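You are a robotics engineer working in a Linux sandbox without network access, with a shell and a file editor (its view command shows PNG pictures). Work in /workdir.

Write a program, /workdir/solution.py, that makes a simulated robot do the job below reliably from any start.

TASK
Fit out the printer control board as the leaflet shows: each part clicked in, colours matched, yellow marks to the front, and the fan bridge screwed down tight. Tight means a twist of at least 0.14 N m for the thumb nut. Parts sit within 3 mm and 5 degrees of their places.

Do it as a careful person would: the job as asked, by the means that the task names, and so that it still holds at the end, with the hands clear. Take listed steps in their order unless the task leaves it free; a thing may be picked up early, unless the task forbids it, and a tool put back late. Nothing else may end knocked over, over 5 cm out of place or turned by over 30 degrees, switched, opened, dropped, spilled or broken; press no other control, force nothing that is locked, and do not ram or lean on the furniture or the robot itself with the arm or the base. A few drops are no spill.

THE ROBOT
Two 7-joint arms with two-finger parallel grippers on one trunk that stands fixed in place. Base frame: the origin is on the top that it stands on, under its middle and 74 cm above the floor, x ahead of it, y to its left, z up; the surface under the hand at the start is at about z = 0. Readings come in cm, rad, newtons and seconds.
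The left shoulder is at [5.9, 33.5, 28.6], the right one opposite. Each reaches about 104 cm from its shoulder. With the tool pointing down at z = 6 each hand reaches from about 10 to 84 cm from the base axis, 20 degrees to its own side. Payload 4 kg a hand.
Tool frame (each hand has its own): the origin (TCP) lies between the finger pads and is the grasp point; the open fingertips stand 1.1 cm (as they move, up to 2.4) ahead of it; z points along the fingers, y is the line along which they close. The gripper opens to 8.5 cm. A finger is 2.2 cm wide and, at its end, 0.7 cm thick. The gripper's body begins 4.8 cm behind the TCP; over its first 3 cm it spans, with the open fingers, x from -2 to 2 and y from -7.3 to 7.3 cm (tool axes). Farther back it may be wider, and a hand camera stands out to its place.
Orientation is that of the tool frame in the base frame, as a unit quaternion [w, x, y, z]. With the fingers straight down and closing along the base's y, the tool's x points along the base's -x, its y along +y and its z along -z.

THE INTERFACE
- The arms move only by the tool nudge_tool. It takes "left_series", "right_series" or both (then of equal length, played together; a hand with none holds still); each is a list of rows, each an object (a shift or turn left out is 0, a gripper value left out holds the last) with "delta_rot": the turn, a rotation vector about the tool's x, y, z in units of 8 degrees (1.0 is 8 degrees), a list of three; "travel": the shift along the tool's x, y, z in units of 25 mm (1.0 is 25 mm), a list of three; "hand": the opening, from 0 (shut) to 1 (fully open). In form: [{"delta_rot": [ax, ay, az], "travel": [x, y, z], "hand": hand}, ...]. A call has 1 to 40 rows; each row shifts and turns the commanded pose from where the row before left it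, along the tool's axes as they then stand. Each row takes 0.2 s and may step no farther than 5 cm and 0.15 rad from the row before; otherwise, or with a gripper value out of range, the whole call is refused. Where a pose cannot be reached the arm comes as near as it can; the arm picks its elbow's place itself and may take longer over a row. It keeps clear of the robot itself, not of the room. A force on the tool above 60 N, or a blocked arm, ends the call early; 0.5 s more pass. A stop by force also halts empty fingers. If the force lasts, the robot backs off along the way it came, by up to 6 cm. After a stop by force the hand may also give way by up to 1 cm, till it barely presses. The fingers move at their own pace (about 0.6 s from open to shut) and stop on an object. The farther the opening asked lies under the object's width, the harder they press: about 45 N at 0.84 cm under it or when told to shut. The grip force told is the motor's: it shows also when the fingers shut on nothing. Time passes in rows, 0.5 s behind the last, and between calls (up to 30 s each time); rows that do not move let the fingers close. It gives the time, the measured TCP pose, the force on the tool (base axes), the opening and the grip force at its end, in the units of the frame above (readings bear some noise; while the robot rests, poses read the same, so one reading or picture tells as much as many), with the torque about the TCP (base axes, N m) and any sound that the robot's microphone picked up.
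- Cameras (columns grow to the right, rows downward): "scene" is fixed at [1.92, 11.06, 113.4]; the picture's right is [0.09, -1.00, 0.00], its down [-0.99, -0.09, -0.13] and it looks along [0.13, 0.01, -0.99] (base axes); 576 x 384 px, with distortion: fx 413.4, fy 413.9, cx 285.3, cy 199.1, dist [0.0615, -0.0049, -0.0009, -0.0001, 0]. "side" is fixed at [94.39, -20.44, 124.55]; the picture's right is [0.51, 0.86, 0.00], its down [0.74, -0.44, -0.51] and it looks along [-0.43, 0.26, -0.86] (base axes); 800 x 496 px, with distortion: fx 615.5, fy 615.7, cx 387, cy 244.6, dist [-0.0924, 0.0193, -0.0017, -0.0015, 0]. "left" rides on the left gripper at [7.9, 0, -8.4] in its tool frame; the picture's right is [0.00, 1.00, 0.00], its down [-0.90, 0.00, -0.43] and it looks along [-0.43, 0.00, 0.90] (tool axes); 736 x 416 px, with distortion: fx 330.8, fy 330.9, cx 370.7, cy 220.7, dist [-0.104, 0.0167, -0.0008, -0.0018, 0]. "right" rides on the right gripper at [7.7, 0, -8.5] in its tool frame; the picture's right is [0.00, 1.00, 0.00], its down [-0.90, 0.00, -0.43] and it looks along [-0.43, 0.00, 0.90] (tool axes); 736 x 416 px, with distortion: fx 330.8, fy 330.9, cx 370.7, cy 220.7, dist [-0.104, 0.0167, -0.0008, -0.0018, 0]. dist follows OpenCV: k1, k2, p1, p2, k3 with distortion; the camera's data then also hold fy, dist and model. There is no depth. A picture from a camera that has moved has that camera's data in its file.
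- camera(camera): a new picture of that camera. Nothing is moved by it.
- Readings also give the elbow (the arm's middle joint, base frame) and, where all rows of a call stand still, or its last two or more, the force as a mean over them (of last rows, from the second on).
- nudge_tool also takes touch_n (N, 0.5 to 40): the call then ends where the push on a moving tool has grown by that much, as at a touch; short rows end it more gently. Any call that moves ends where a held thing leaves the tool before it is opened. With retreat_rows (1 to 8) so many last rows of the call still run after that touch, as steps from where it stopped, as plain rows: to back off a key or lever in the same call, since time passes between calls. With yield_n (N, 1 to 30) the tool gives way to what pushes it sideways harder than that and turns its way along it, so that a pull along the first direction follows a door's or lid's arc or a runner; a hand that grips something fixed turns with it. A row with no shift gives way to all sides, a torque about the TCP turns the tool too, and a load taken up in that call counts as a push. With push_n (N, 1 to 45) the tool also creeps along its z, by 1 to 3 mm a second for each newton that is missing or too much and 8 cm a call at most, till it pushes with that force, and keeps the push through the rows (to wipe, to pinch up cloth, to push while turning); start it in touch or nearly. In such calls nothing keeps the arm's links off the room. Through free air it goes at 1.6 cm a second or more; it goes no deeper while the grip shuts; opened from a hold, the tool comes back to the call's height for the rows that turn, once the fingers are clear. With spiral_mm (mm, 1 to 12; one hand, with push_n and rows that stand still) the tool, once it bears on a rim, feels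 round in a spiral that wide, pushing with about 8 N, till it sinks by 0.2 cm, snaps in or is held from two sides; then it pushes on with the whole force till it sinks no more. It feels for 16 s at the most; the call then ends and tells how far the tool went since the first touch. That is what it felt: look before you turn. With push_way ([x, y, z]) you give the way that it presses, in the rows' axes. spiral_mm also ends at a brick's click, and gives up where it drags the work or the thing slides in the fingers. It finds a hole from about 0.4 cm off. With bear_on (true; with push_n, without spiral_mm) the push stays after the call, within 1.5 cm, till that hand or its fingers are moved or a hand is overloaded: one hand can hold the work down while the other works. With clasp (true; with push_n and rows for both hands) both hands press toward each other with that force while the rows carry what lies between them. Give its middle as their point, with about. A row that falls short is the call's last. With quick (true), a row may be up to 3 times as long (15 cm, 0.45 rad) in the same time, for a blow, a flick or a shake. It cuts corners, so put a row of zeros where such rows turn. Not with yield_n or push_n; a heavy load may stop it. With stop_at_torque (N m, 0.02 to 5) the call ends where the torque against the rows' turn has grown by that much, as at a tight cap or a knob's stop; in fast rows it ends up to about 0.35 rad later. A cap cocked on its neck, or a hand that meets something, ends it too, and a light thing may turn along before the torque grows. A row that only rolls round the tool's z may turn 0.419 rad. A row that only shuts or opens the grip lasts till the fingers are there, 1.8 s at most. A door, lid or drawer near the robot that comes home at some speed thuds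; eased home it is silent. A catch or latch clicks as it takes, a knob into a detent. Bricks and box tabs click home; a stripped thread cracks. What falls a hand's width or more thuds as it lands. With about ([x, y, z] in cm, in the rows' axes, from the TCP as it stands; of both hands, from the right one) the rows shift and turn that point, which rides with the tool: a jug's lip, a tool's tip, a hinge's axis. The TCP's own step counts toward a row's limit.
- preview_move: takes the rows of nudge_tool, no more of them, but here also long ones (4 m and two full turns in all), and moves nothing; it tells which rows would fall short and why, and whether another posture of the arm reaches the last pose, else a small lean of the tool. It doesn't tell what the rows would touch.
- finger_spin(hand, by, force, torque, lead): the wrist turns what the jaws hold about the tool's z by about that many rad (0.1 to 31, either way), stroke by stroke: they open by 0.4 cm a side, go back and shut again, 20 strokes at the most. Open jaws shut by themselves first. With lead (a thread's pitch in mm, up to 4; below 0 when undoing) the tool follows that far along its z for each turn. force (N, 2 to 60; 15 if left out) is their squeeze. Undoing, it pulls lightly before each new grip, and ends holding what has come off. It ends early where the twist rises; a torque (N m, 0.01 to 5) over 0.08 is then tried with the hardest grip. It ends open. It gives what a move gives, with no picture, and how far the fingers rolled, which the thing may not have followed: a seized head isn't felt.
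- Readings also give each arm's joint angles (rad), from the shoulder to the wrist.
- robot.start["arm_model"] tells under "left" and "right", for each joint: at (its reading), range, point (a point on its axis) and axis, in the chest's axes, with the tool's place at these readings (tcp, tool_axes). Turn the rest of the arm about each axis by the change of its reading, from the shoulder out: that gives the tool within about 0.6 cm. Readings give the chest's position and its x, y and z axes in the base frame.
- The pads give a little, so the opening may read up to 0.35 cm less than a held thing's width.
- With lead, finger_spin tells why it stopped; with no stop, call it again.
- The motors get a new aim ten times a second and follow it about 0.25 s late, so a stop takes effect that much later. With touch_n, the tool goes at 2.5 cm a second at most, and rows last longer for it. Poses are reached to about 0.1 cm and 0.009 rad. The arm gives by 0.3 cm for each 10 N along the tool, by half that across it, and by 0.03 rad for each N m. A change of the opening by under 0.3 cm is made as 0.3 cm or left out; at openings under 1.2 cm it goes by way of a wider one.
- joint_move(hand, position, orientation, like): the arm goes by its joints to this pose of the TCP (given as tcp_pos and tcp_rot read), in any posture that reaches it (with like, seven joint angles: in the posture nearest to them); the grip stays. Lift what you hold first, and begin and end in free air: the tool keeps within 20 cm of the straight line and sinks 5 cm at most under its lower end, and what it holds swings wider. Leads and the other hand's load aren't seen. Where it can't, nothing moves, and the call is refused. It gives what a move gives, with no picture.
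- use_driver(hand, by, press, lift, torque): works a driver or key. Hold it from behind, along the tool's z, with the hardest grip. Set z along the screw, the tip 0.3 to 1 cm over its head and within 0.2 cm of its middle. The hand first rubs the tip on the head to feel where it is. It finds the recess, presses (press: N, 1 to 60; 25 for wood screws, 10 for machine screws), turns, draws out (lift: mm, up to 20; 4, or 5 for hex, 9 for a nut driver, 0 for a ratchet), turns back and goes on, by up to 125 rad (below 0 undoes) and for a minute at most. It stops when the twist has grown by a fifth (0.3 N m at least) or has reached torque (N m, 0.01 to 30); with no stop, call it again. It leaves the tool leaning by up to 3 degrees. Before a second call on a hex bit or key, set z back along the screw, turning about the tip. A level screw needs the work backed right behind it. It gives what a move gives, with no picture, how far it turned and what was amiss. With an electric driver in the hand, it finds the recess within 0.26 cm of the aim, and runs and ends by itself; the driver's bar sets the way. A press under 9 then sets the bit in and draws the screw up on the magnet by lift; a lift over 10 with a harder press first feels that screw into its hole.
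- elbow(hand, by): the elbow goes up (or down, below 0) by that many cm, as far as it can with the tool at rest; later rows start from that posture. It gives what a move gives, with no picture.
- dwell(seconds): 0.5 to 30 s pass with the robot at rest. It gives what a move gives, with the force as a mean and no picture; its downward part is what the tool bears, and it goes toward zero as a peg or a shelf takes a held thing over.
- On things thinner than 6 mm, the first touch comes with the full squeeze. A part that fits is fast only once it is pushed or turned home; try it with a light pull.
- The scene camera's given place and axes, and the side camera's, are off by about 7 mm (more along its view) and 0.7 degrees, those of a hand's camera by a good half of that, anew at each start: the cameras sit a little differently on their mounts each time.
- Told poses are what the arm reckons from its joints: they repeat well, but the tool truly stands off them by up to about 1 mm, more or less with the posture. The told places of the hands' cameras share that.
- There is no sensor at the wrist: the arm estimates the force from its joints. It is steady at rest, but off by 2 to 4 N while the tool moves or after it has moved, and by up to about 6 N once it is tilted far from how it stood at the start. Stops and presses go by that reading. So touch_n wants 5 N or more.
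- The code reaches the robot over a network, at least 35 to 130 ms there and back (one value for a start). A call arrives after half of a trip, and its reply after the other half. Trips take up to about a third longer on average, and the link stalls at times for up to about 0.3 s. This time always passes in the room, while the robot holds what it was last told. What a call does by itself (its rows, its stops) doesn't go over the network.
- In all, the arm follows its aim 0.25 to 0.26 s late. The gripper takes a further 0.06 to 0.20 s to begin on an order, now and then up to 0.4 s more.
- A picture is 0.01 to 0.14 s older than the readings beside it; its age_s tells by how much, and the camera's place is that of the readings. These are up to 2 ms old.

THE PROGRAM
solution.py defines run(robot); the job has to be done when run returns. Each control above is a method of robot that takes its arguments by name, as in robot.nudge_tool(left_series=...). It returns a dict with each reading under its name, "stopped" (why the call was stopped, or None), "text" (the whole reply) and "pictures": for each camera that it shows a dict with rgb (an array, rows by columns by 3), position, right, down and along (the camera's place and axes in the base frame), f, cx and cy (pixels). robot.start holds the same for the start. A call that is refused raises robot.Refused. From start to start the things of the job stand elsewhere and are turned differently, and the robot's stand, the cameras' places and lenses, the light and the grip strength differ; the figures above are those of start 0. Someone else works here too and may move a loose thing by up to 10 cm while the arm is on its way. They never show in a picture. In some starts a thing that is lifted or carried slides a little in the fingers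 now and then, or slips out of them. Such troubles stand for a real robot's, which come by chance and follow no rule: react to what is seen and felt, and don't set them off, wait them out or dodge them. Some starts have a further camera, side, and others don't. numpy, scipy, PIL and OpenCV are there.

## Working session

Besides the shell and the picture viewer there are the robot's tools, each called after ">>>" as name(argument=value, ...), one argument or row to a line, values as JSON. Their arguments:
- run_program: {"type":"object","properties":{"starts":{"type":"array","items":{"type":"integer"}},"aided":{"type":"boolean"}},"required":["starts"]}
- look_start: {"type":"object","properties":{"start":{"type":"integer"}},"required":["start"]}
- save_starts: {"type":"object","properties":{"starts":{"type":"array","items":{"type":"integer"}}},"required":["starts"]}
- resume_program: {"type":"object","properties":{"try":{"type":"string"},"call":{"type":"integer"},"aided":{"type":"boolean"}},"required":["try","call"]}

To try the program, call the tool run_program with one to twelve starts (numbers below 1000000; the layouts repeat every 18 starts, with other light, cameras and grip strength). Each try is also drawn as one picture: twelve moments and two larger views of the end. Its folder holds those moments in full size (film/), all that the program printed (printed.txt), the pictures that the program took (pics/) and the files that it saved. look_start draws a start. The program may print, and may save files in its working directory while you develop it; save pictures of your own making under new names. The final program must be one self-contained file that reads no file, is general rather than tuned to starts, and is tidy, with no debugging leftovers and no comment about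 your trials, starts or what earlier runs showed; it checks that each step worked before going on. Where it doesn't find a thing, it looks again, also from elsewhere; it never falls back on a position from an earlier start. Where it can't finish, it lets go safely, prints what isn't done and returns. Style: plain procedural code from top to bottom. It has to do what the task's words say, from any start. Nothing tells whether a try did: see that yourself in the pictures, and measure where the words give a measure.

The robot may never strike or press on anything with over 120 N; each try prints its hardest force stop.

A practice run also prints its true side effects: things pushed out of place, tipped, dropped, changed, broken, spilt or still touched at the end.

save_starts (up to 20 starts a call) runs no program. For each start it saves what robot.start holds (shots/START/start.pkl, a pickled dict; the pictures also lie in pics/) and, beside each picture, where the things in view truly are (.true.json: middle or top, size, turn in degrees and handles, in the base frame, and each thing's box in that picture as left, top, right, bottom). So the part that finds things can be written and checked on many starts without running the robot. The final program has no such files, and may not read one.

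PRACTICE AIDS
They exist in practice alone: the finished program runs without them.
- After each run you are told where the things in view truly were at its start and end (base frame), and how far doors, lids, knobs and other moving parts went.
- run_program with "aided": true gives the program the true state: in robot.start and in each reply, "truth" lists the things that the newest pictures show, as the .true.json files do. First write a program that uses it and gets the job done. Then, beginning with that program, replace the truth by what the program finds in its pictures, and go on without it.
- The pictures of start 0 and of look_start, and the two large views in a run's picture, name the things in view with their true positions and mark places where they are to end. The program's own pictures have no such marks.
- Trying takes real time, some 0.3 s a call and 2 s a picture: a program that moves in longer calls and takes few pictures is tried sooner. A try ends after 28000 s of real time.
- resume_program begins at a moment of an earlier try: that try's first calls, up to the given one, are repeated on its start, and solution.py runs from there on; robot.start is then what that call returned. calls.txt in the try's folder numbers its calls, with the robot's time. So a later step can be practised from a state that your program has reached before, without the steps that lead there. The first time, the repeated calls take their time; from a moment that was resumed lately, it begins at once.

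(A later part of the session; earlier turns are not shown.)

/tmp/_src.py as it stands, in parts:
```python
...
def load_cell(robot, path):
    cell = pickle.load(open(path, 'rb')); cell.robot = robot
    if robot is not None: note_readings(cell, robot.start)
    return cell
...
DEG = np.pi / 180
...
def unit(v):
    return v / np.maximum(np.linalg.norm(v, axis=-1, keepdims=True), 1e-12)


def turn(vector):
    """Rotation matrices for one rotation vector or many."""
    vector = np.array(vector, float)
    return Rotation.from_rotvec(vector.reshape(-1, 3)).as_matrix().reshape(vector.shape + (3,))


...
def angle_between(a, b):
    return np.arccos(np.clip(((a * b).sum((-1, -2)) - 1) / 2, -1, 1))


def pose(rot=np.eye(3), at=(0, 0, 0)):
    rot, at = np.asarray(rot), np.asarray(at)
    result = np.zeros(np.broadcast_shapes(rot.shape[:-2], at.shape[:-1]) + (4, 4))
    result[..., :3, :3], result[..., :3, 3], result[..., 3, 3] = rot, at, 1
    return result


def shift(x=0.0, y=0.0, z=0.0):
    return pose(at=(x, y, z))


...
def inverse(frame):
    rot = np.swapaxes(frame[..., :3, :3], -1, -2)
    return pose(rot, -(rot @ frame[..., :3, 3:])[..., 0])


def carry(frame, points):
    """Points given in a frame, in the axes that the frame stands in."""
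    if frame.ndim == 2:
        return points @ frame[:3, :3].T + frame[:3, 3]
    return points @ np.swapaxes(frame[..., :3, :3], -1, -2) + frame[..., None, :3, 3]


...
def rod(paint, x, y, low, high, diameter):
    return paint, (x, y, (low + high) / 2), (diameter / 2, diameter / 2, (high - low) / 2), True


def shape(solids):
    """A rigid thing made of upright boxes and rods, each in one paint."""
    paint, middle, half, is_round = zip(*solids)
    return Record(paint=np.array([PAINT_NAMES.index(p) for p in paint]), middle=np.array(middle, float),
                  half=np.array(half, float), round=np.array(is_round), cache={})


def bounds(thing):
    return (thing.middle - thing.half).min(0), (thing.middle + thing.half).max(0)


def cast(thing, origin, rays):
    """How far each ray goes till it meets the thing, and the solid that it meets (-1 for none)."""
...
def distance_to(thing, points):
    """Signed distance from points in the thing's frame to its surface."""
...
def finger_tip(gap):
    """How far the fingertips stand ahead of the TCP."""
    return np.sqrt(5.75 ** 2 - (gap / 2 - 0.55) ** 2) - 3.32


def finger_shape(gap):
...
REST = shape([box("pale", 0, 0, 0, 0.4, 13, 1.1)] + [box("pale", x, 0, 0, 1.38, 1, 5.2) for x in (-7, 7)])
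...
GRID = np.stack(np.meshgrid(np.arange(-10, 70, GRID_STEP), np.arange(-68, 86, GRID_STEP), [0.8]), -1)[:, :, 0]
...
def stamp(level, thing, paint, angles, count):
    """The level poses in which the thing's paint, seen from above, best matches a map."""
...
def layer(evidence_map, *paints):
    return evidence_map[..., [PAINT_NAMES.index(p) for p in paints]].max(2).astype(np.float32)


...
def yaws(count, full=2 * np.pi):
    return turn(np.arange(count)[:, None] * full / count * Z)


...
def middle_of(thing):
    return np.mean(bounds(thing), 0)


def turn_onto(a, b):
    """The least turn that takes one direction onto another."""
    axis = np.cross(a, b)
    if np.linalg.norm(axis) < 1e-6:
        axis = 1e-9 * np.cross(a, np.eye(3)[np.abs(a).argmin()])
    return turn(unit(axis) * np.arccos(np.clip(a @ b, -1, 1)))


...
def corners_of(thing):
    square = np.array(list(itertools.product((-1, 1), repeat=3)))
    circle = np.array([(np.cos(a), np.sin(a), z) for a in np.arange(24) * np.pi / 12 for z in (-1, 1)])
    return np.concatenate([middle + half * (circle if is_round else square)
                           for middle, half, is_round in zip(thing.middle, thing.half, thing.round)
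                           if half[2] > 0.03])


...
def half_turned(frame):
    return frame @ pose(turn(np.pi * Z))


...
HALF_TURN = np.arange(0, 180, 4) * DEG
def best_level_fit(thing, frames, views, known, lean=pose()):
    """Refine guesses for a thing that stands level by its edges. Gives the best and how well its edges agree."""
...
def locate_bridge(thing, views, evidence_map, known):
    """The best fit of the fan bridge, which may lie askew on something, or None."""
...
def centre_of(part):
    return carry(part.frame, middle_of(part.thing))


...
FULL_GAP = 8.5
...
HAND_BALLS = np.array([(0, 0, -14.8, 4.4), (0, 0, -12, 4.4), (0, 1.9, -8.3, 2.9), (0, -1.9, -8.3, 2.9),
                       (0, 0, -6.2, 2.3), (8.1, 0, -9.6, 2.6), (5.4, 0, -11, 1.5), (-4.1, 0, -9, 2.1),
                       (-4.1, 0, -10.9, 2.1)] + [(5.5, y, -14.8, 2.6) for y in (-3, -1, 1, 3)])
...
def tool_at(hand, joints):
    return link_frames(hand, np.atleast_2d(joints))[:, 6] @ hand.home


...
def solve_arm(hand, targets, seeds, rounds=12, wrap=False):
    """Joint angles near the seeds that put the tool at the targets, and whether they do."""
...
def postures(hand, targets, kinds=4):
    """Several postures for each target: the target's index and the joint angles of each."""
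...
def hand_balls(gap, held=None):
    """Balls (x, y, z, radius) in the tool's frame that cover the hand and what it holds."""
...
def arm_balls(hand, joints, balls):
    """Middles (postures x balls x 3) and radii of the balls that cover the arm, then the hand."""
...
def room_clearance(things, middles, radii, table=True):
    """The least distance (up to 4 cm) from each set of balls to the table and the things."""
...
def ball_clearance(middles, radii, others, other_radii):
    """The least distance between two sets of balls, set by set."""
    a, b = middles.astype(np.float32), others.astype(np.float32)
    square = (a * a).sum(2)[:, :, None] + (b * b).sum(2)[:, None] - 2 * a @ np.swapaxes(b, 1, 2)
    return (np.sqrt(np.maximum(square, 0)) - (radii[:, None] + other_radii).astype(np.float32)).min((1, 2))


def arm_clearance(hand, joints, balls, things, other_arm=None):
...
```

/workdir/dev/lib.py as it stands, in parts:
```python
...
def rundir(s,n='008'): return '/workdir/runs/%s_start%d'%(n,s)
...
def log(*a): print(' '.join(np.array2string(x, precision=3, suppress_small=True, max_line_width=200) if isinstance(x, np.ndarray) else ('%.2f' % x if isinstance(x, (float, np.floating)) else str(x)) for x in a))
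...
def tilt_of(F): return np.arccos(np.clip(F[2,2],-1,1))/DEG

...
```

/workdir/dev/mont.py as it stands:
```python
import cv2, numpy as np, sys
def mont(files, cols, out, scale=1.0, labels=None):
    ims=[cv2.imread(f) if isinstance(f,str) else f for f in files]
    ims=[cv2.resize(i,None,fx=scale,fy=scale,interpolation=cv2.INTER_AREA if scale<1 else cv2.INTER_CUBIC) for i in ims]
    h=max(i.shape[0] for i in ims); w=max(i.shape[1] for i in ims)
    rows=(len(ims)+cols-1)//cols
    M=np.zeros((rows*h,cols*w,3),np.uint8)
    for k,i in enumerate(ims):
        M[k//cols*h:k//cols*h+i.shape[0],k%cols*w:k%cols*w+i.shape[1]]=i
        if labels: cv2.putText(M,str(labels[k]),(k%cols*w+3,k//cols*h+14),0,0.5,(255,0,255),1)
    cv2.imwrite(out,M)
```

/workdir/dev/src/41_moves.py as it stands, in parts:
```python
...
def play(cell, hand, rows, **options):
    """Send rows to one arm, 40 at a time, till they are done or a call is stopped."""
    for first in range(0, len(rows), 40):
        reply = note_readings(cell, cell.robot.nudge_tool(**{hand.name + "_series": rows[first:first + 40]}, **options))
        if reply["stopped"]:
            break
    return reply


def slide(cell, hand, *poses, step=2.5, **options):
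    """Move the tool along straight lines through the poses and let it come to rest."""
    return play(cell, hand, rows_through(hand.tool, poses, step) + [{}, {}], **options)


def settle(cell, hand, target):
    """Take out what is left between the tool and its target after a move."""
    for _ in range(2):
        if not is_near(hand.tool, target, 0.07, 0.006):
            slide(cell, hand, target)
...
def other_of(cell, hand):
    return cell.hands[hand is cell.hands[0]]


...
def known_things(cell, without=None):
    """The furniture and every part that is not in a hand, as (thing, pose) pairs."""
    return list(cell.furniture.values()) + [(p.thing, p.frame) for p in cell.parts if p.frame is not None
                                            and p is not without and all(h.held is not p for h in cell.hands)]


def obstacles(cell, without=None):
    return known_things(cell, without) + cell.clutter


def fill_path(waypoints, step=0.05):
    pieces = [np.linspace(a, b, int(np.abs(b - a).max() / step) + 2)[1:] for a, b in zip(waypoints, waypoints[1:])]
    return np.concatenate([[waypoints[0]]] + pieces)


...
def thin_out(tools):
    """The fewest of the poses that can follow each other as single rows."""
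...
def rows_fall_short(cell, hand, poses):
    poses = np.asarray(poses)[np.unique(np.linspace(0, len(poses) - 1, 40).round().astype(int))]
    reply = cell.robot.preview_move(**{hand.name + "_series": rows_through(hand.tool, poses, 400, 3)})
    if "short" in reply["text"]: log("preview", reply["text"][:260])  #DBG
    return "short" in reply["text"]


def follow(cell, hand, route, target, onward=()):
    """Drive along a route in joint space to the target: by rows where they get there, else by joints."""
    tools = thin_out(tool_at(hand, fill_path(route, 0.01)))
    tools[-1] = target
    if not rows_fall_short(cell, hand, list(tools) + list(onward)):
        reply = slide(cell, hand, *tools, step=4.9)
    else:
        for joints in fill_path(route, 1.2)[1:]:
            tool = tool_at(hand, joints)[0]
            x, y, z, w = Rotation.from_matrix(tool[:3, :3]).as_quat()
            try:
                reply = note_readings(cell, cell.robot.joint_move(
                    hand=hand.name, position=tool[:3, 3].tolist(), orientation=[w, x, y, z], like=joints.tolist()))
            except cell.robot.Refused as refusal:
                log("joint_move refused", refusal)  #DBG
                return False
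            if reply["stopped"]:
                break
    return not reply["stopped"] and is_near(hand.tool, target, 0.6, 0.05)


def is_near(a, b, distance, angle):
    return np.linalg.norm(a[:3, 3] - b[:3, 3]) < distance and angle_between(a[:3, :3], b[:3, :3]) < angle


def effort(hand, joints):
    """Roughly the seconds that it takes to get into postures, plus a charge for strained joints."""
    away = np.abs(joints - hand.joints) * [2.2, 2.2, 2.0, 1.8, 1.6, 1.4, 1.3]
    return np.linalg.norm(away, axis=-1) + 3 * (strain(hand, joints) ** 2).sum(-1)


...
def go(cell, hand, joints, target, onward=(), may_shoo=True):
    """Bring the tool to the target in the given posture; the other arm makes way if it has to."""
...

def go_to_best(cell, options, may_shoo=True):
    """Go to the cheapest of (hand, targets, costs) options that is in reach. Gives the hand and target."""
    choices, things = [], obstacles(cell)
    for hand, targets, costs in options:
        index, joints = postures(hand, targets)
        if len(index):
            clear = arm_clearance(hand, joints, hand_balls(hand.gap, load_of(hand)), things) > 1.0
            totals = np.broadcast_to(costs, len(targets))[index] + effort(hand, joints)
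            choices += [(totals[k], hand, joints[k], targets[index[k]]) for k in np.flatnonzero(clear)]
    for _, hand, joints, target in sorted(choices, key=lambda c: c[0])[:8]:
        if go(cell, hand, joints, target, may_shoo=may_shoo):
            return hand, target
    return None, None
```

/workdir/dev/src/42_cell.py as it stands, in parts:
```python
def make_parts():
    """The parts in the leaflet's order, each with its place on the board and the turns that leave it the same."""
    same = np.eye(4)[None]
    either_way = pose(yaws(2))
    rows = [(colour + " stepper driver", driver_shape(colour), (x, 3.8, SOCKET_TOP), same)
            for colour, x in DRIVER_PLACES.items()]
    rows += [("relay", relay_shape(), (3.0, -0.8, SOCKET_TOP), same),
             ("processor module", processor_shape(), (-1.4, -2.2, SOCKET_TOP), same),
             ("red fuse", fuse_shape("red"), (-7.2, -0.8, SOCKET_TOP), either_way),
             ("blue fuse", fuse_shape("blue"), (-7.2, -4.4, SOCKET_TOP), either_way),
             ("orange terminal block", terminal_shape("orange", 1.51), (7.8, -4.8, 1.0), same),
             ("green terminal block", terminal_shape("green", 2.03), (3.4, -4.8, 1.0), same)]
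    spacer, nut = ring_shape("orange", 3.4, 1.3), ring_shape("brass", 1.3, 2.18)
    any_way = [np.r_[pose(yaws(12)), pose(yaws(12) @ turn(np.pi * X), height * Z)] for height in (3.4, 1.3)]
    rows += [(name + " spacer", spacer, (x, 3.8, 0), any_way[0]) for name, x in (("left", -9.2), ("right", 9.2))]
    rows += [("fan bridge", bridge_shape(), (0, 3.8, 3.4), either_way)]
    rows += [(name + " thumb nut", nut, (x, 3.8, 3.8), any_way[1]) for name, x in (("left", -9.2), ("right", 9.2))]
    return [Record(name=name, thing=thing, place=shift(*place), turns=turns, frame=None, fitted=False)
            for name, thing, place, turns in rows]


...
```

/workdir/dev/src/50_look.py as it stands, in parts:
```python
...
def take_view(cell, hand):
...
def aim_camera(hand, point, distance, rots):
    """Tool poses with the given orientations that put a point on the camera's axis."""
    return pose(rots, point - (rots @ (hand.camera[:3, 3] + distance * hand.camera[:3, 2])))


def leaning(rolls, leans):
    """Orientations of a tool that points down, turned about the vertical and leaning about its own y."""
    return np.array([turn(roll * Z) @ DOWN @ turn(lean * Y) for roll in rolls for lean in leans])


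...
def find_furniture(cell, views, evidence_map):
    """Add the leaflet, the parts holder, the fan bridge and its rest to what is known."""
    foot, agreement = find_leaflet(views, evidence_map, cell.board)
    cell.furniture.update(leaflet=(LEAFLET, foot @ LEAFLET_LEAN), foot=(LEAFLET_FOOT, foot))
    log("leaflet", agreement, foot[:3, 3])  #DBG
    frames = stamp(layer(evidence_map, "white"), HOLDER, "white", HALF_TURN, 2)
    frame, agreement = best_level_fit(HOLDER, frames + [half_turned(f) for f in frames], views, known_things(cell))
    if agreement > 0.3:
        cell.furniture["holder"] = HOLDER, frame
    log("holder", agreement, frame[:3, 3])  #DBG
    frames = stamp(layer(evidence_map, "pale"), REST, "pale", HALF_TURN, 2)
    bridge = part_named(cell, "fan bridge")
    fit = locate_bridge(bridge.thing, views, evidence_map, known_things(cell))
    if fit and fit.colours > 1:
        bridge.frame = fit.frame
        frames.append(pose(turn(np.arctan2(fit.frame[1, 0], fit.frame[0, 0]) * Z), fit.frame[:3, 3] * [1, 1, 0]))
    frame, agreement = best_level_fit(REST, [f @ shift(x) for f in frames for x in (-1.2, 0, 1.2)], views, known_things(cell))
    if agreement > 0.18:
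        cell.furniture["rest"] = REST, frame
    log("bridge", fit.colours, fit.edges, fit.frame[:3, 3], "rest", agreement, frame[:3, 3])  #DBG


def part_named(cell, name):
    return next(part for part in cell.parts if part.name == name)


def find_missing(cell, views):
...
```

View /workdir/viz/a.png

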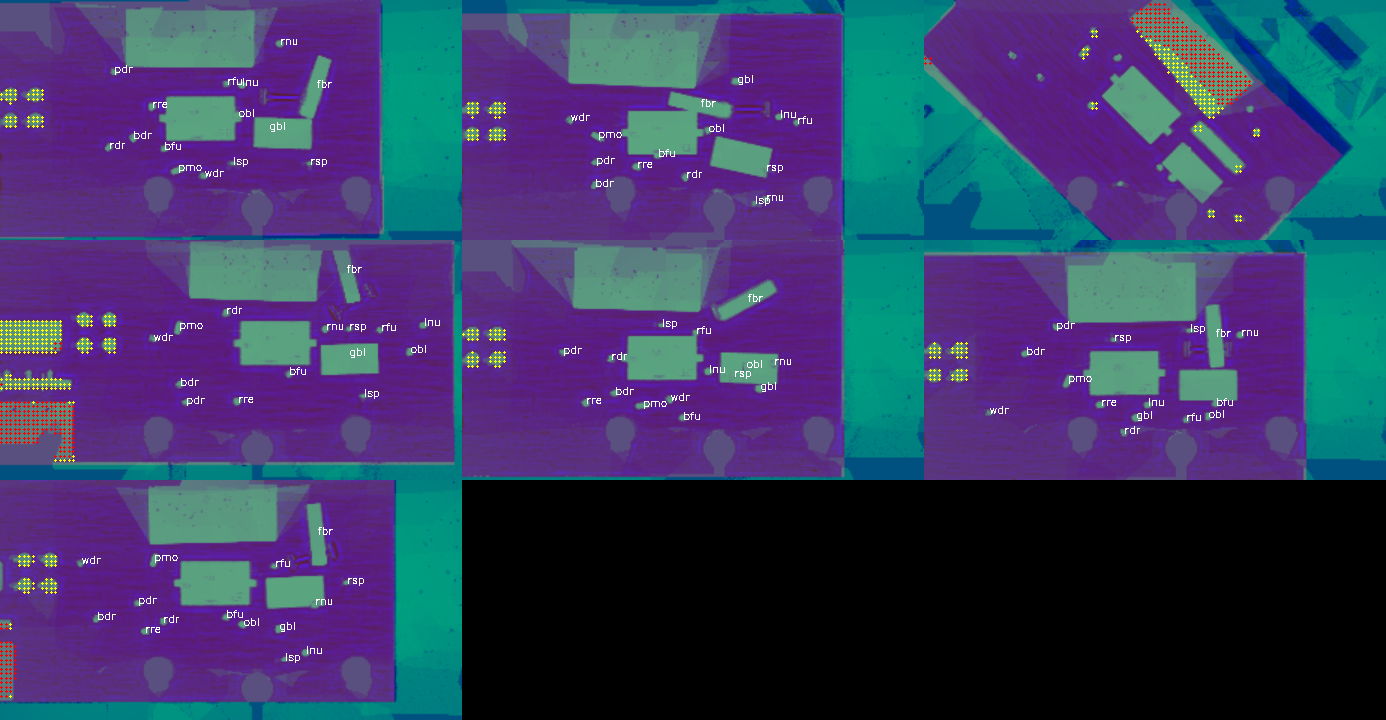

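```bash
cd /workdir/dev; python3 - <<'EOF'
s=open('src/50_look.py').read()
a=s.index('    frames = stamp(layer(evidence_map, "pale")'); b=s.index('def part_named')
s=s[:a]+'''    bridge = part_named(cell, "fan bridge")
    fit = locate_bridge(bridge.thing, views, evidence_map, known_things(cell))
    if fit and fit.colours > 1:
        bridge.frame = fit.frame
        near = np.linalg.norm(GRID - fit.frame[:3, 3], axis=2) < 25
        frames = stamp(layer(evidence_map, "pale") * near, REST, "pale", HALF_TURN, 2)
        frames.append(pose(turn(np.arctan2(fit.frame[1, 0], fit.frame[0, 0]) * Z), fit.frame[:3, 3] * [1, 1, 0]))
        frames = [frame @ shift(x) for frame in frames for x in (-1.2, 0, 1.2)]
        frame, agreement = best_level_fit(REST, frames, views, known_things(cell))
        if agreement > 0.18:
            cell.furniture["rest"] = REST, frame
        log("bridge", fit.colours, fit.edges, fit.frame[:3, 3], "rest", agreement, frame[:3, 3])  #DBG


'''+s[b:]
s+='''

def look_at(cell, point, hands):
    """Two close views of a point, taken side by side, and the hand that took them."""
    options, things = [], obstacles(cell)
    for hand in hands:
        balls = hand_balls(hand.gap)
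        for distance, charge in ((19, 0), (25, 4), (33, 8)):
            targets = aim_camera(hand, point, distance, leaning(np.arange(8) * np.pi / 4, np.array([0, 15, -15]) * DEG))
            free = np.minimum(*(room_clearance(things, carry(targets @ shift(y=y), balls[:, :3]), balls[:, 3])
                                for y in (-5.5, 5.5))) > 1.5
            if free.any():
                options.append((hand, targets[free] @ shift(y=-5.5), charge + (hand.side * point[1] < -5) * 3))
    hand, target = go_to_best(cell, options)
    if hand is None:
        return None, []
    views = [take_view(cell, hand)]
    for step in (shift(y=11), shift(y=-7, z=-3), shift(x=6, z=-3)):
        if len(views) == 1 and go_near(cell, hand, target @ step):
            views.append(take_view(cell, hand))
    return hand, views
'''
open('src/50_look.py','w').write(s)

s=open('src/41_moves.py').read()
s=s.replace('''    if not rows_fall_short(cell, hand, list(tools) + list(onward)):
        reply = slide(cell, hand, *tools, step=4.9)
''','''    if not rows_fall_short(cell, hand, list(tools) + list(onward)):
        reply = slide(cell, hand, *tools, step=4.9)
''')
s=s.replace('''            if reply["stopped"]:
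                break
    return not reply["stopped"] and is_near(hand.tool, target, 0.6, 0.05)
''','''            if reply["stopped"]:
                break
    if reply["stopped"] and hand.held is None:
        shy_away(cell, hand, np.concatenate([[start], tools]))
    return not reply["stopped"] and is_near(hand.tool, target, 0.6, 0.05)


def shy_away(cell, hand, tools):
    """After meeting something unknown on the way: go back a bit, and keep away from there from now on."""
    stop = np.linalg.norm(tools[:, :3, 3] - hand.tool[:3, 3], axis=1).argmin()
    ahead = carry(tools[min(stop + 1, len(tools) - 1)], -5 * Z)
    cell.clutter.append((shape([rod("vague", *ahead[:2], 0, ahead[2], 8)]), pose()))
    slide(cell, hand, *tools[max(stop - 4, 0):max(stop, 1)][::-1])
''')
s=s.replace("    tools = thin_out(tool_at(hand, fill_path(route, 0.01)))\n","    start, tools = hand.tool, thin_out(tool_at(hand, fill_path(route, 0.01)))\n")
s=s.replace('''def go_to_best(''','''def go_near(cell, hand, target, may_shoo=True):
    """Go to a target close by without changing the kind of posture."""
    joints, reached = solve_arm(hand, target[None], hand.joints[None])
    return reached[0] and go(cell, hand, joints[0], target, may_shoo=may_shoo)


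def reaches(hand, poses, things, balls, least=0.0):
    """Postures for runs of tool poses (runs x poses) that go through without the arm touching anything.

    Gives the index of the run and the posture at its first pose for each."""
    index, joints = postures(hand, poses[:, 0])
    good, onward = np.ones(len(index), bool), joints
    for k in range(poses.shape[1] if len(index) else 0):
        if k:
            onward, reached = solve_arm(hand, poses[index, k], onward, 7)
            good &= reached
        good &= arm_clearance(hand, onward, balls, things) > least
    return index[good], joints[good]


def go_to_best(''')
s=s.replace('''    for _, hand, joints, target in sorted(choices, key=lambda c: c[0])[:8]:
        if go(cell, hand, joints, target, may_shoo=may_shoo):
            return hand, target
    return None, None
''','''    for _, hand, joints, target in sorted(choices, key=lambda c: c[0])[:8]:
        if go(cell, hand, joints, target, may_shoo=may_shoo):
            return hand, target
        if len(obstacles(cell)) != len(things):
            break
    return None, None
''')
open('src/41_moves.py','w').write(s)
EOF
cat > src/60_grips.py <<'EOF'


# ---------------------------------------------------------------- planning grips

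PAD_HALF = 1.1
BETWEEN_HANDS = 0.25


def profile(thing, axis):
    """The thing seen along an axis: the cells of its outline, where it begins and ends in each, and a cell's area."""
    step = 0.06 + np.linalg.norm(np.subtract(*bounds(thing))) / 250
    plane = turn_onto(Z, axis)[:, :2].T
    ends = corners_of(thing) @ plane.T
    lines = [np.arange(low + step / 3, high, step) for low, high in zip(ends.min(0), ends.max(0))]
    cells = np.stack(np.meshgrid(*lines), -1).reshape(-1, 2) @ plane
    near, far = (side * (cast(thing, cells - 30 * side * axis, np.tile(side * axis, (len(cells), 1)))[0] - 30)
                 for side in (1, -1))
    inside = np.isfinite(near)
    return cells[inside], near[inside], far[inside], step ** 2


def sample_grips(thing, axis, ways):
    """Grips that close along an axis of the thing and come in one of the ways.

    For each: the tool's pose in the thing's frame, the width, and the size and place of the patch of contact."""
    cells, near, far, area = profile(thing, axis)
    grips = []
    for way in ways:
        across = np.cross(axis, way)
        u, v = cells @ across, cells @ way
        depths = np.arange(v.min() + 0.25, min(v.max() + 0.5, v.min() + 3), 0.06)
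        for side in middle_of(thing) @ across + np.arange(-12, 13) * 0.14:
            swept = (np.abs(u - side) < PAD_HALF + 0.08) & (v < depths[:, None] + 0.08)
            low, high = np.where(swept, near, 99).min(1), np.where(swept, far, -99).max(1)
            touch = (np.abs(u - side) < PAD_HALF - 0.08) & (v < depths[:, None] - 0.05) & \
                (near < low[:, None] + 0.07) & (far > high[:, None] - 0.07)
            count = touch.sum(1)
            keep = (count * area > 0.06) & (high - low < FULL_GAP - 1.5)
            width = (high - low)[keep]
            at = side * across + np.outer(depths[keep] - finger_tip(width), way) + np.outer((high + low)[keep] / 2, axis)
            grips.append((pose(np.stack([across, axis, way], 1), at), width, np.sqrt(count[keep] * area),
                          (touch[keep] @ u) / count[keep] - side))
    return [np.concatenate(column) for column in zip(*grips)]


def join_grips(samples):
    """Samples as one record, each grip with the hand either way round."""
    tools, width, hold, off = (np.concatenate(column) for column in zip(*samples))
    return Record(tools=np.r_[tools, half_turned(tools)], width=np.tile(width, 2), hold=np.tile(hold, 2),
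                  off=np.abs(np.tile(off, 2)))


def select(grips, which):
    return Record(**{name: column[which] for name, column in vars(grips).items()})


def jaw_axes(thing):
    return yaws(6, np.pi)[:, :, 0] if thing.round.all() else np.array([X, Y])


def hand_clearance(tools, gaps, things, table=True):
    """The room that the hand has in each pose, with its own opening."""
    clear, gaps = np.zeros(len(tools)), np.round(gaps, 1)
    for gap in np.unique(gaps):
        balls = hand_balls(gap)
        clear[gaps == gap] = room_clearance(things, carry(tools[gaps == gap], balls[:, :3]), balls[:, 3], table)
    return clear


def tip_corners(tools, widths):
    """The corners of the fingertips in each pose."""
    signs = np.array(list(itertools.product((-1, 1), (-1, 1), (0, 0.7))))
    x, y = np.tile(signs[:, 0] * PAD_HALF, (len(tools), 1)), signs[:, 1] * (widths[:, None] / 2 + signs[:, 2])
    return carry(tools, np.stack([x, y, finger_tip(widths)[:, None] + 0 * x], -1))


def seats(cell, part):
    """The poses in which the part counts as fitted."""
    return cell.board @ part.place @ part.turns


def fitting_room(cell, part, tools, widths):
    """For each grip and seat, the room that the hand has when it lets go there; -9 if it leans too far."""
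    goals = seats(cell, part)[None] @ tools[:, None]
    upright = goals[..., 2, 2] < -np.cos((5 if "nut" in part.name else 20) * DEG)
    room, things = np.full(upright.shape, -9.0), obstacles(cell, part)
    widths = np.broadcast_to(widths[:, None], upright.shape)[upright]
    room[upright] = np.minimum(*(hand_clearance(goals[upright], widths + more, things) for more in (0, 0.9)))
    return room


def free_top(thing, tools, widths):
    """How much of the thing's upper end each grip leaves for the other hand."""
    low, high = bounds(thing)
    heights, ways = tip_corners(tools, widths)[..., 2], tools[:, 2, 2]
    free = np.where(ways > -0.12, high[2] - heights.max(1) + 2 * np.minimum(ways, 0), 0)
    if thing.round.all():
        free = np.maximum(free, np.where(ways < 0.12, heights.min(1) - low[2] - 2 * np.maximum(ways, 0), 0))
    return free


def best_of_each(groups, values, count):
    """The indices of the highest values, no two from the same group."""
    order = np.argsort(-values)
    return order[np.sort(np.unique(groups[order], axis=0, return_index=True)[1])][:count]


def picking_grips(cell, part):
    """Collision-free grips on a part where it lies, with the opening to come in with and a value each.

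    Best are grips in which it can be fitted, then those that leave its top to the other hand."""
    thing, frame = part.thing, part.frame
    down, samples = -frame[2, :3], []
    for axis in np.r_[jaw_axes(thing), [Z]]:
        if abs(axis @ down) < 0.75:
            steep = unit(down - (axis @ down) * axis)
            square = [way for way in np.r_[[Z, np.cross(Z, axis)], [-Z, -np.cross(Z, axis)]] if way @ steep > 0.5]
            leans = np.array([0, 13, -13, 27, -27, 42, -42]) * DEG
            samples.append(sample_grips(thing, axis, [way for way in square if abs(way @ axis) < 0.01] +
                                        list(turn(np.outer(leans, axis)) @ steep)))
    grips = join_grips(samples)
    centre = centre_of(part)
    things = [(t, f) for t, f in obstacles(cell, part) if distance_to(t, carry(inverse(f), centre[None]))[0] < 22]
    close = [(t, f) for t, f in things if distance_to(t, carry(inverse(f), centre[None]))[0] < 4]
    tips = room_clearance(close, tip_corners(frame @ grips.tools, grips.width), np.zeros(8))
    lean = np.arccos(np.clip(-(frame @ grips.tools)[:, 2, 2], -1, 1))
    free = free_top(thing, grips.tools, grips.width) - BETWEEN_HANDS
    upright = -grips.tools[:, 2, 2] if not thing.round.all() else np.abs(grips.tools[:, 2, 2])
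    grips.value = 2.5 * np.minimum(grips.hold, 0.55) + 0.7 * np.minimum(grips.hold, 1.1) - 0.9 * lean ** 2 - \
        0.1 * grips.off + 1.5 * np.minimum(tips, 0.12)
    grips.direct = 5 - 4 * np.sqrt(1 - np.minimum(upright, 1)) - 0.6 * grips.off
    grips.direct *= upright > np.cos((5 if "nut" in part.name else 20) * DEG)
    grips.passing = (free > 0.4) * (1 + 1.6 * np.minimum(free, 0.85) - 0.6 * np.maximum(lean - 0.5, 0))
    grips = select(grips, (tips > 0.05) & (lean < 62 * DEG))
    bins = np.c_[grips.tools[:, :3, 1:3].reshape(-1, 6) * 20, grips.tools[:, :3, 3] / 0.28].round()
    grips = select(grips, np.unique(np.concatenate([best_of_each(bins, grips.value + bonus, 300) for bonus in (
        0, grips.direct, grips.passing)])))
    tools = frame @ grips.tools
    rooms = [np.minimum.reduce([hand_clearance(tools @ shift(z=-back), grips.width + more, things, False) for back in (0, 1.2, 2.5)])
             for more in (1.1, 0.5)]
    grips.opening = grips.width + np.where(rooms[0] > 0.12, 1.1, 0.5)
    room = np.minimum(np.where(rooms[0] > 0.12, rooms[0], rooms[1]), hand_clearance(tools, grips.width, things, False))
    fits = grips.direct > 0
    grips.direct[fits] *= fitting_room(cell, part, grips.tools[fits], grips.width[fits]).max(1, initial=-9) > 0.1
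    grips.value += np.maximum(grips.direct, grips.passing) + 0.8 * np.minimum(room, 0.4) - 0.4 * (rooms[0] <= 0.12)
    return select(grips, (room > 0.04) & (hand_clearance(tools, grips.opening, []) > 0.04))


def plan_pick(cell, part, favourite):
    """The best ways to pick a part up, as (hand, posture before the grip, tool in the part's frame, width, opening)."""
    grips = picking_grips(cell, part)
    for tool in part.failed_grips:
        grips.value -= 2.0 * (angle_between(grips.tools[:, :3, :3], tool[:3, :3]) < 0.3)
    grips = select(grips, best_of_each((grips.tools[:, :3, 1:3].reshape(-1, 6) * 20).round(), grips.value, 30))
    tools, choices = part.frame @ grips.tools, []
    for hand in cell.hands if len(tools) else []:
        runs = np.stack([tools @ shift(z=-3), tools], 1)
        index, joints = reaches(hand, runs, obstacles(cell, part), HAND_BALLS, 0.3)
        values = grips.value[index] - 0.06 * effort(hand, joints) - 0.3 * (hand is not favourite)
        choices += [(value, hand, posture, grips.tools[k], grips.width[k], grips.opening[k])
                    for value, k, posture in zip(values, index, joints)]
    choices.sort(key=lambda choice: -choice[0])
    if choices: k = [t is choices[0][3] or np.allclose(t, choices[0][3]) for t in grips.tools].index(True); log("   pick plan", choices[0][1].name, "value", choices[0][0], "hold", grips.hold[k], "direct", grips.direct[k], "pass", grips.passing[k], "w", grips.width[k], grips.opening[k], "lean", np.arccos(-tools[k][2, 2]) / DEG, "jaw", grips.tools[k][:3, 1], "way", grips.tools[k][:3, 2], len(choices))  #DBG
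    return [choice[1:] for choice in choices[:6]]


def plan_hand_over(cell, giver):
    """The best ways for the other hand to take a part by its top.

    Each is the part's pose, the taker's tool in the part's frame, the width, and the two postures."""
    part, taker = giver.held, other_of(cell, giver)
    thing, given = part.thing, inverse(part.in_hand)
    ways = [-Z, Z] if thing.round.all() else [-Z]
    axes = [unit(given[:3, 1] * [1, 1, 0] + 1e-6 * X)] if thing.round.all() else jaw_axes(thing)
    grips = join_grips([sample_grips(thing, axis, ways) for axis in axes])
    grips = select(grips, (grips.off < 0.15) & (grips.hold > 0.3))
    holding = hand_balls(giver.gap)
    apart = np.full(len(grips.width), 9.0)
    for gap in np.unique(grips.width.round(1)):
        which = grips.width.round(1) == gap
        for balls in (hand_balls(gap), hand_balls(gap + 1.2)):
            apart[which] = np.minimum(apart[which], room_clearance(
                [(finger_shape(giver.gap), given)], carry(grips.tools[which], balls[:, :3]), balls[:, 3], False))
    grips = select(grips, apart > BETWEEN_HANDS - 0.03)
    grips = select(grips, fitting_room(cell, part, grips.tools, grips.width).max(1, initial=-9) > 0.12)
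    camera_side = (grips.tools[:, :3, 0] @ given[:3, 2] < -0.5)
    grips.value = 1.5 * np.minimum(grips.hold, 1.1) - grips.off + 0.8 * camera_side
    grips = select(grips, best_of_each(grips.tools[:, :3, 1:3].reshape(-1, 6).round(1), grips.value, 3))
    things, choices = obstacles(cell), []
    for tool, width, value in zip(grips.tools, grips.width, grips.value):
        balls = hand_balls(width + 1.2)
        if ball_clearance(carry(tool, balls[:, :3])[None], balls[:, 3], carry(given, HAND_BALLS[:, :3])[None], HAND_BALLS[:, 3])[0] < 0.5:
            continue
        upright = turn_onto(unit(given[:3, 2] + tool[:3, 2]), -Z)
        hinge = unit(np.cross(given[:3, 2], tool[:3, 2]))
        rots = (yaws(12)[:, None] @ upright @ turn(np.outer([0, 0.3, -0.3], hinge))).reshape(-1, 3, 3)
        rots = rots[taker.side * (rots @ (given[:3, 2] - tool[:3, 2]))[:, 1] > 0.2]
        spots = open_spots(cell, 12.0, 7)
        frames = pose(rots, spots[:, None]).reshape(-1, 4, 4)
        first, giving = reaches(giver, np.stack([frames @ given, frames @ given @ shift(z=-4)], 1), things, holding, 2)
        if not len(first):
            continue
        usable = np.unique(first)
        second, taking = reaches(taker, frames[usable, None] @ tool @ np.array([shift(y=5, z=-5), pose()]), things, balls, 2)
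        pairs = np.argwhere(first[:, None] == usable[second])
        costs = effort(giver, giving)[pairs[:, 0]] + effort(taker, taking)[pairs[:, 1]]
        costs += 1.5 * (first[pairs[:, 0]] // len(rots)) / len(spots)
        for k in np.argsort(costs)[:25]:
            a, b = pairs[k]
            clear = ball_clearance(*arm_balls(giver, giving[a], HAND_BALLS[:2]), *arm_balls(taker, taking[b], HAND_BALLS[:2]))
            if clear[0] > 4:
                choices.append((0.15 * costs[k] - value, frames[first[a]], tool, width, giving[a], taking[b]))
    choices.sort(key=lambda choice: choice[0])
    log("   hand-over plan", len(grips.value), grips.hold, grips.width, grips.value, len(choices), *([choices[0][1][:3, 3], "tip z", carry(choices[0][2], finger_tip(choices[0][3]) * Z), "jaw", choices[0][2][:3, 1]] if choices else []))  #DBG
    return [choice[1:] for choice in choices[:4]]


def open_spots(cell, height, count):
    """Places over the table between the arms, well apart, the ones with most room around them first."""
    spots = GRID[::6, ::6][cv2.erode(cell.table.astype(np.uint8), np.ones((41, 41)), borderValue=0)[::6, ::6] > 0]
    spots = spots[(spots[:, 0] > 20) & (spots[:, 0] < 55) & (np.abs(spots[:, 1]) < 42)]
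    room = np.minimum.reduce([distance_to(t, carry(inverse(f), spots)) for t, f in obstacles(cell)])
    tall = np.minimum.reduce([distance_to(t, carry(inverse(f), spots + 18 * Z)) for t, f in obstacles(cell)])
    values = np.minimum(room, 6) + 0.6 * np.minimum(tall, 17) - 0.03 * np.abs(spots[:, 1])
    chosen = []
    for spot in spots[np.argsort(-values)]:
        if len(chosen) < count and all(np.linalg.norm(spot - other) > 11 for other in chosen):
            chosen.append(spot)
    return np.array(chosen) * [1, 1, 0] + height * Z
EOF
sed -i 's/frame=None, fitted=False)/frame=None, fitted=False,\n                   failed_grips=[])/' src/42_cell.py
cat > plan1.py <<'EOF'
from lib import *
for s in map(int,sys.argv[1:]):
    cell=load_cell(None,rundir(s,'010')+'/studied.pkl')
    for p in cell.parts:
        p.failed_grips=[]
        t=time.time(); log(p.name,centre_of(p),tilt_of(p.frame)); c=plan_pick(cell,p,None); t1=time.time()
        if c and tilt_of(p.frame)>45:
            h=c[0][0]; h.held=p; p.in_hand=inverse(c[0][2]); j,g=h.joints,h.gap; h.joints=c[0][1]; h.gap=c[0][3]
            plan_hand_over(cell,h); h.held=None; h.joints,h.gap=j,g
        log('   cpu',t1-t,time.time()-t1)
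        p.frame=seats(cell,p)[0]
EOF
python3 plan1.py 54
```

```text
purple stepper driver [28.749 39.903  0.709] 103.09
   pick plan right value 4.05 hold 0.55 direct 0.00 pass 2.36 w 2.04 3.14 lean 13.00 jaw [-0. -1. -0.] way [-1.     0.     0.002] 56
   hand-over plan 3 [0.921 1.053 1.053] [1.2  0.92 0.92] [2.179 1.557 1.557] 60 [ 50. -32.  12.] tip z [0.    0.25  0.765] jaw [ 0. -1.  0.]
   cpu 1.23 2.24
red stepper driver [22.514 31.338  0.709] 103.09
   pick plan right value 3.99 hold 0.55 direct 0.00 pass 2.36 w 2.04 3.14 lean 13.00 jaw [0. 1. 0.] way [-1.     0.     0.002] 43
   hand-over plan 3 [0.921 1.053 1.053] [1.2  0.92 0.92] [2.179 1.557 1.557] 68 [23. 19. 12.] tip z [0.    0.25  0.765] jaw [ 0. -1.  0.]
   cpu 0.91 2.70
blue stepper driver [23.537 53.411  0.709] 103.09
   pick plan left value 3.83 hold 0.54 direct 0.00 pass 2.25 w 2.04 3.14 lean nan jaw [0. 1. 0.] way [-0.974  0.     0.227] 32
   hand-over plan 3 [0.882 1.008 1.008] [1.2  0.92 0.92] [2.121 1.49  1.49 ] 69 [32. 34. 12.] tip z [0.    0.25  0.885] jaw [ 0. -1.  0.]
   cpu 0.48 2.64
white stepper driver [42.213 58.695  0.709] 103.09
   pick plan left value 3.98 hold 0.55 direct 0.00 pass 2.36 w 2.04 3.14 lean 13.00 jaw [0. 1. 0.] way [-1.     0.     0.002] 55
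   hand-over plan 3 [0.921 1.053 1.053] [1.2  0.92 0.92] [2.179 1.557 1.557] 59 [32. 34. 12.] tip z [0.    0.25  0.765] jaw [ 0. -1.  0.]
   cpu 0.32 2.60
relay [19.276 37.359  0.79 ] 90.00
   pick plan right value 4.15 hold 0.72 direct 0.00 pass 2.36 w 1.99 3.09 lean nan jaw [0. 1. 0.] way [ 1.  0. -0.] 45
   hand-over plan 3 [1.145 1.145 1.268] [1.99 1.99 1.58] [2.443 1.643 1.636] 61 [ 50. -32.  12.] tip z [0.    0.    0.725] jaw [0. 1. 0.]
   cpu 0.82 2.80
processor module [43.035 34.374  0.64 ] 0.00
   pick plan left value 6.91 hold 0.59 direct 5.00 pass 0.00 w 4.45 5.55 lean nan jaw [ 0. -1.  0.] way [ 0.  0. -1.] 51
   cpu 1.47 0.00
red fuse [41.238 -5.736  0.209] 86.68
   pick plan right value 2.69 hold 0.32 direct 0.00 pass 1.79 w 1.85 2.95 lean nan jaw [-1. -0. -0.] way [ 0.     0.998 -0.058] 111
   hand-over plan 3 [0.455 0.967 0.967] [1.91 0.51 0.51] [1.465 1.437 1.437] 75 [32. 34. 12.] tip z [0.    0.    0.786] jaw [0. 1. 0.]
   cpu 0.63 2.39
blue fuse [24.128 10.373  0.209] 86.68
   pick plan right value 2.62 hold 0.28 direct 0.00 pass 1.79 w 1.85 2.95 lean 0.00 jaw [-1. -0.  0.] way [ 0.    -0.998 -0.058] 86
   hand-over plan 3 [0.455 0.967 0.967] [1.91 0.51 0.51] [1.465 1.437 1.437] 75 [32. 34. 12.] tip z [0.    0.    0.786] jaw [ 0. -1.  0.]
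   cpu 0.52 2.20
orange terminal block [21.497  4.867  0.7  ] 90.00
   pick plan right value 4.16 hold 0.61 direct 0.00 pass 2.36 w 1.33 2.43 lean 0.00 jaw [-1.  0.  0.] way [ 0. -1.  0.] 105
   hand-over plan 3 [1.249 1.163 1.145] [1.51 1.51 1.4 ] [2.441 1.641 1.64 ] 68 [29. 34. 12.] tip z [0.    0.    0.276] jaw [1. 0. 0.]
   cpu 1.19 2.64
green terminal block [20.153 -7.325  0.7  ] 90.00
   pick plan left value 4.11 hold 0.59 direct 0.00 pass 2.36 w 1.85 2.95 lean 0.00 jaw [1. 0. 0.] way [-0. -1. -0.] 94
   hand-over plan 3 [1.237 1.286 1.551] [2.03 1.4  1.4 ] [2.434 1.649 1.649] 63 [32. 34. 12.] tip z [0.    0.    0.276] jaw [1. 0. 0.]
   cpu 1.07 2.53
left spacer [ 9.94  -9.057  1.706] 0.53
   pick plan left value 7.16 hold 1.20 direct 5.00 pass 2.00 w 1.30 2.40 lean 0.53 jaw [ 0.5   -0.866  0.   ] way [ 0.  0. -1.] 103
   cpu 15.58 0.00
right spacer [ 35.573 -29.718   1.706] 0.53
   pick plan right value 7.10 hold 1.25 direct 5.00 pass 1.71 w 1.30 2.40 lean 0.53 jaw [0.5   0.866 0.   ] way [-0. -0. -1.] 178
   cpu 16.65 0.00
fan bridge [ 51.742 -19.753   0.976] 1.53
   pick plan right value 7.12 hold 0.97 direct 5.00 pass 0.00 w 4.40 5.50 lean 1.53 jaw [ 0. -1.  0.] way [ 0.  0. -1.] 64
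   cpu 1.86 0.00
left thumb nut [ 12.164 -16.142   0.654] 0.23
   pick plan left value 7.02 hold 0.92 direct 5.00 pass 0.00 w 2.18 3.28 lean 0.23 jaw [-0.5    0.866  0.   ] way [-0. -0. -1.] 104
   cpu 13.26 0.00
right thumb nut [ 28.375 -19.083   1.584] 112.64
   pick plan left value 3.15 hold 0.55 direct 0.00 pass 1.79 w 2.18 3.28 lean 25.00 jaw [ 0.5   -0.866  0.   ] way [0.849 0.49  0.198] 144
   hand-over plan 2 [0.578 0.578] [2.18 2.18] [1.663 0.863] 50 [ 29. -29.  12.] tip z [0.    0.    0.812] jaw [-0.5    0.866  0.   ]
   cpu 2.30 2.09/tmp/_src.py:1719: RuntimeWarning: invalid value encountered in arccos
  if choices: k = [t is choices[0][3] or np.allclose(t, choices[0][3]) for t in grips.tools].index(True); log("   pick plan", choices[0][1].name, "value", choices[0][0], "hold", grips.hold[k], "direct", grips.direct[k], "pass", grips.passing[k], "w", grips.width[k], grips.opening[k], "lean", np.arccos(-tools[k][2, 2]) / DEG, "jaw", grips.tools[k][:3, 1], "way", grips.tools[k][:3, 2], len(choices))  #DBG
```

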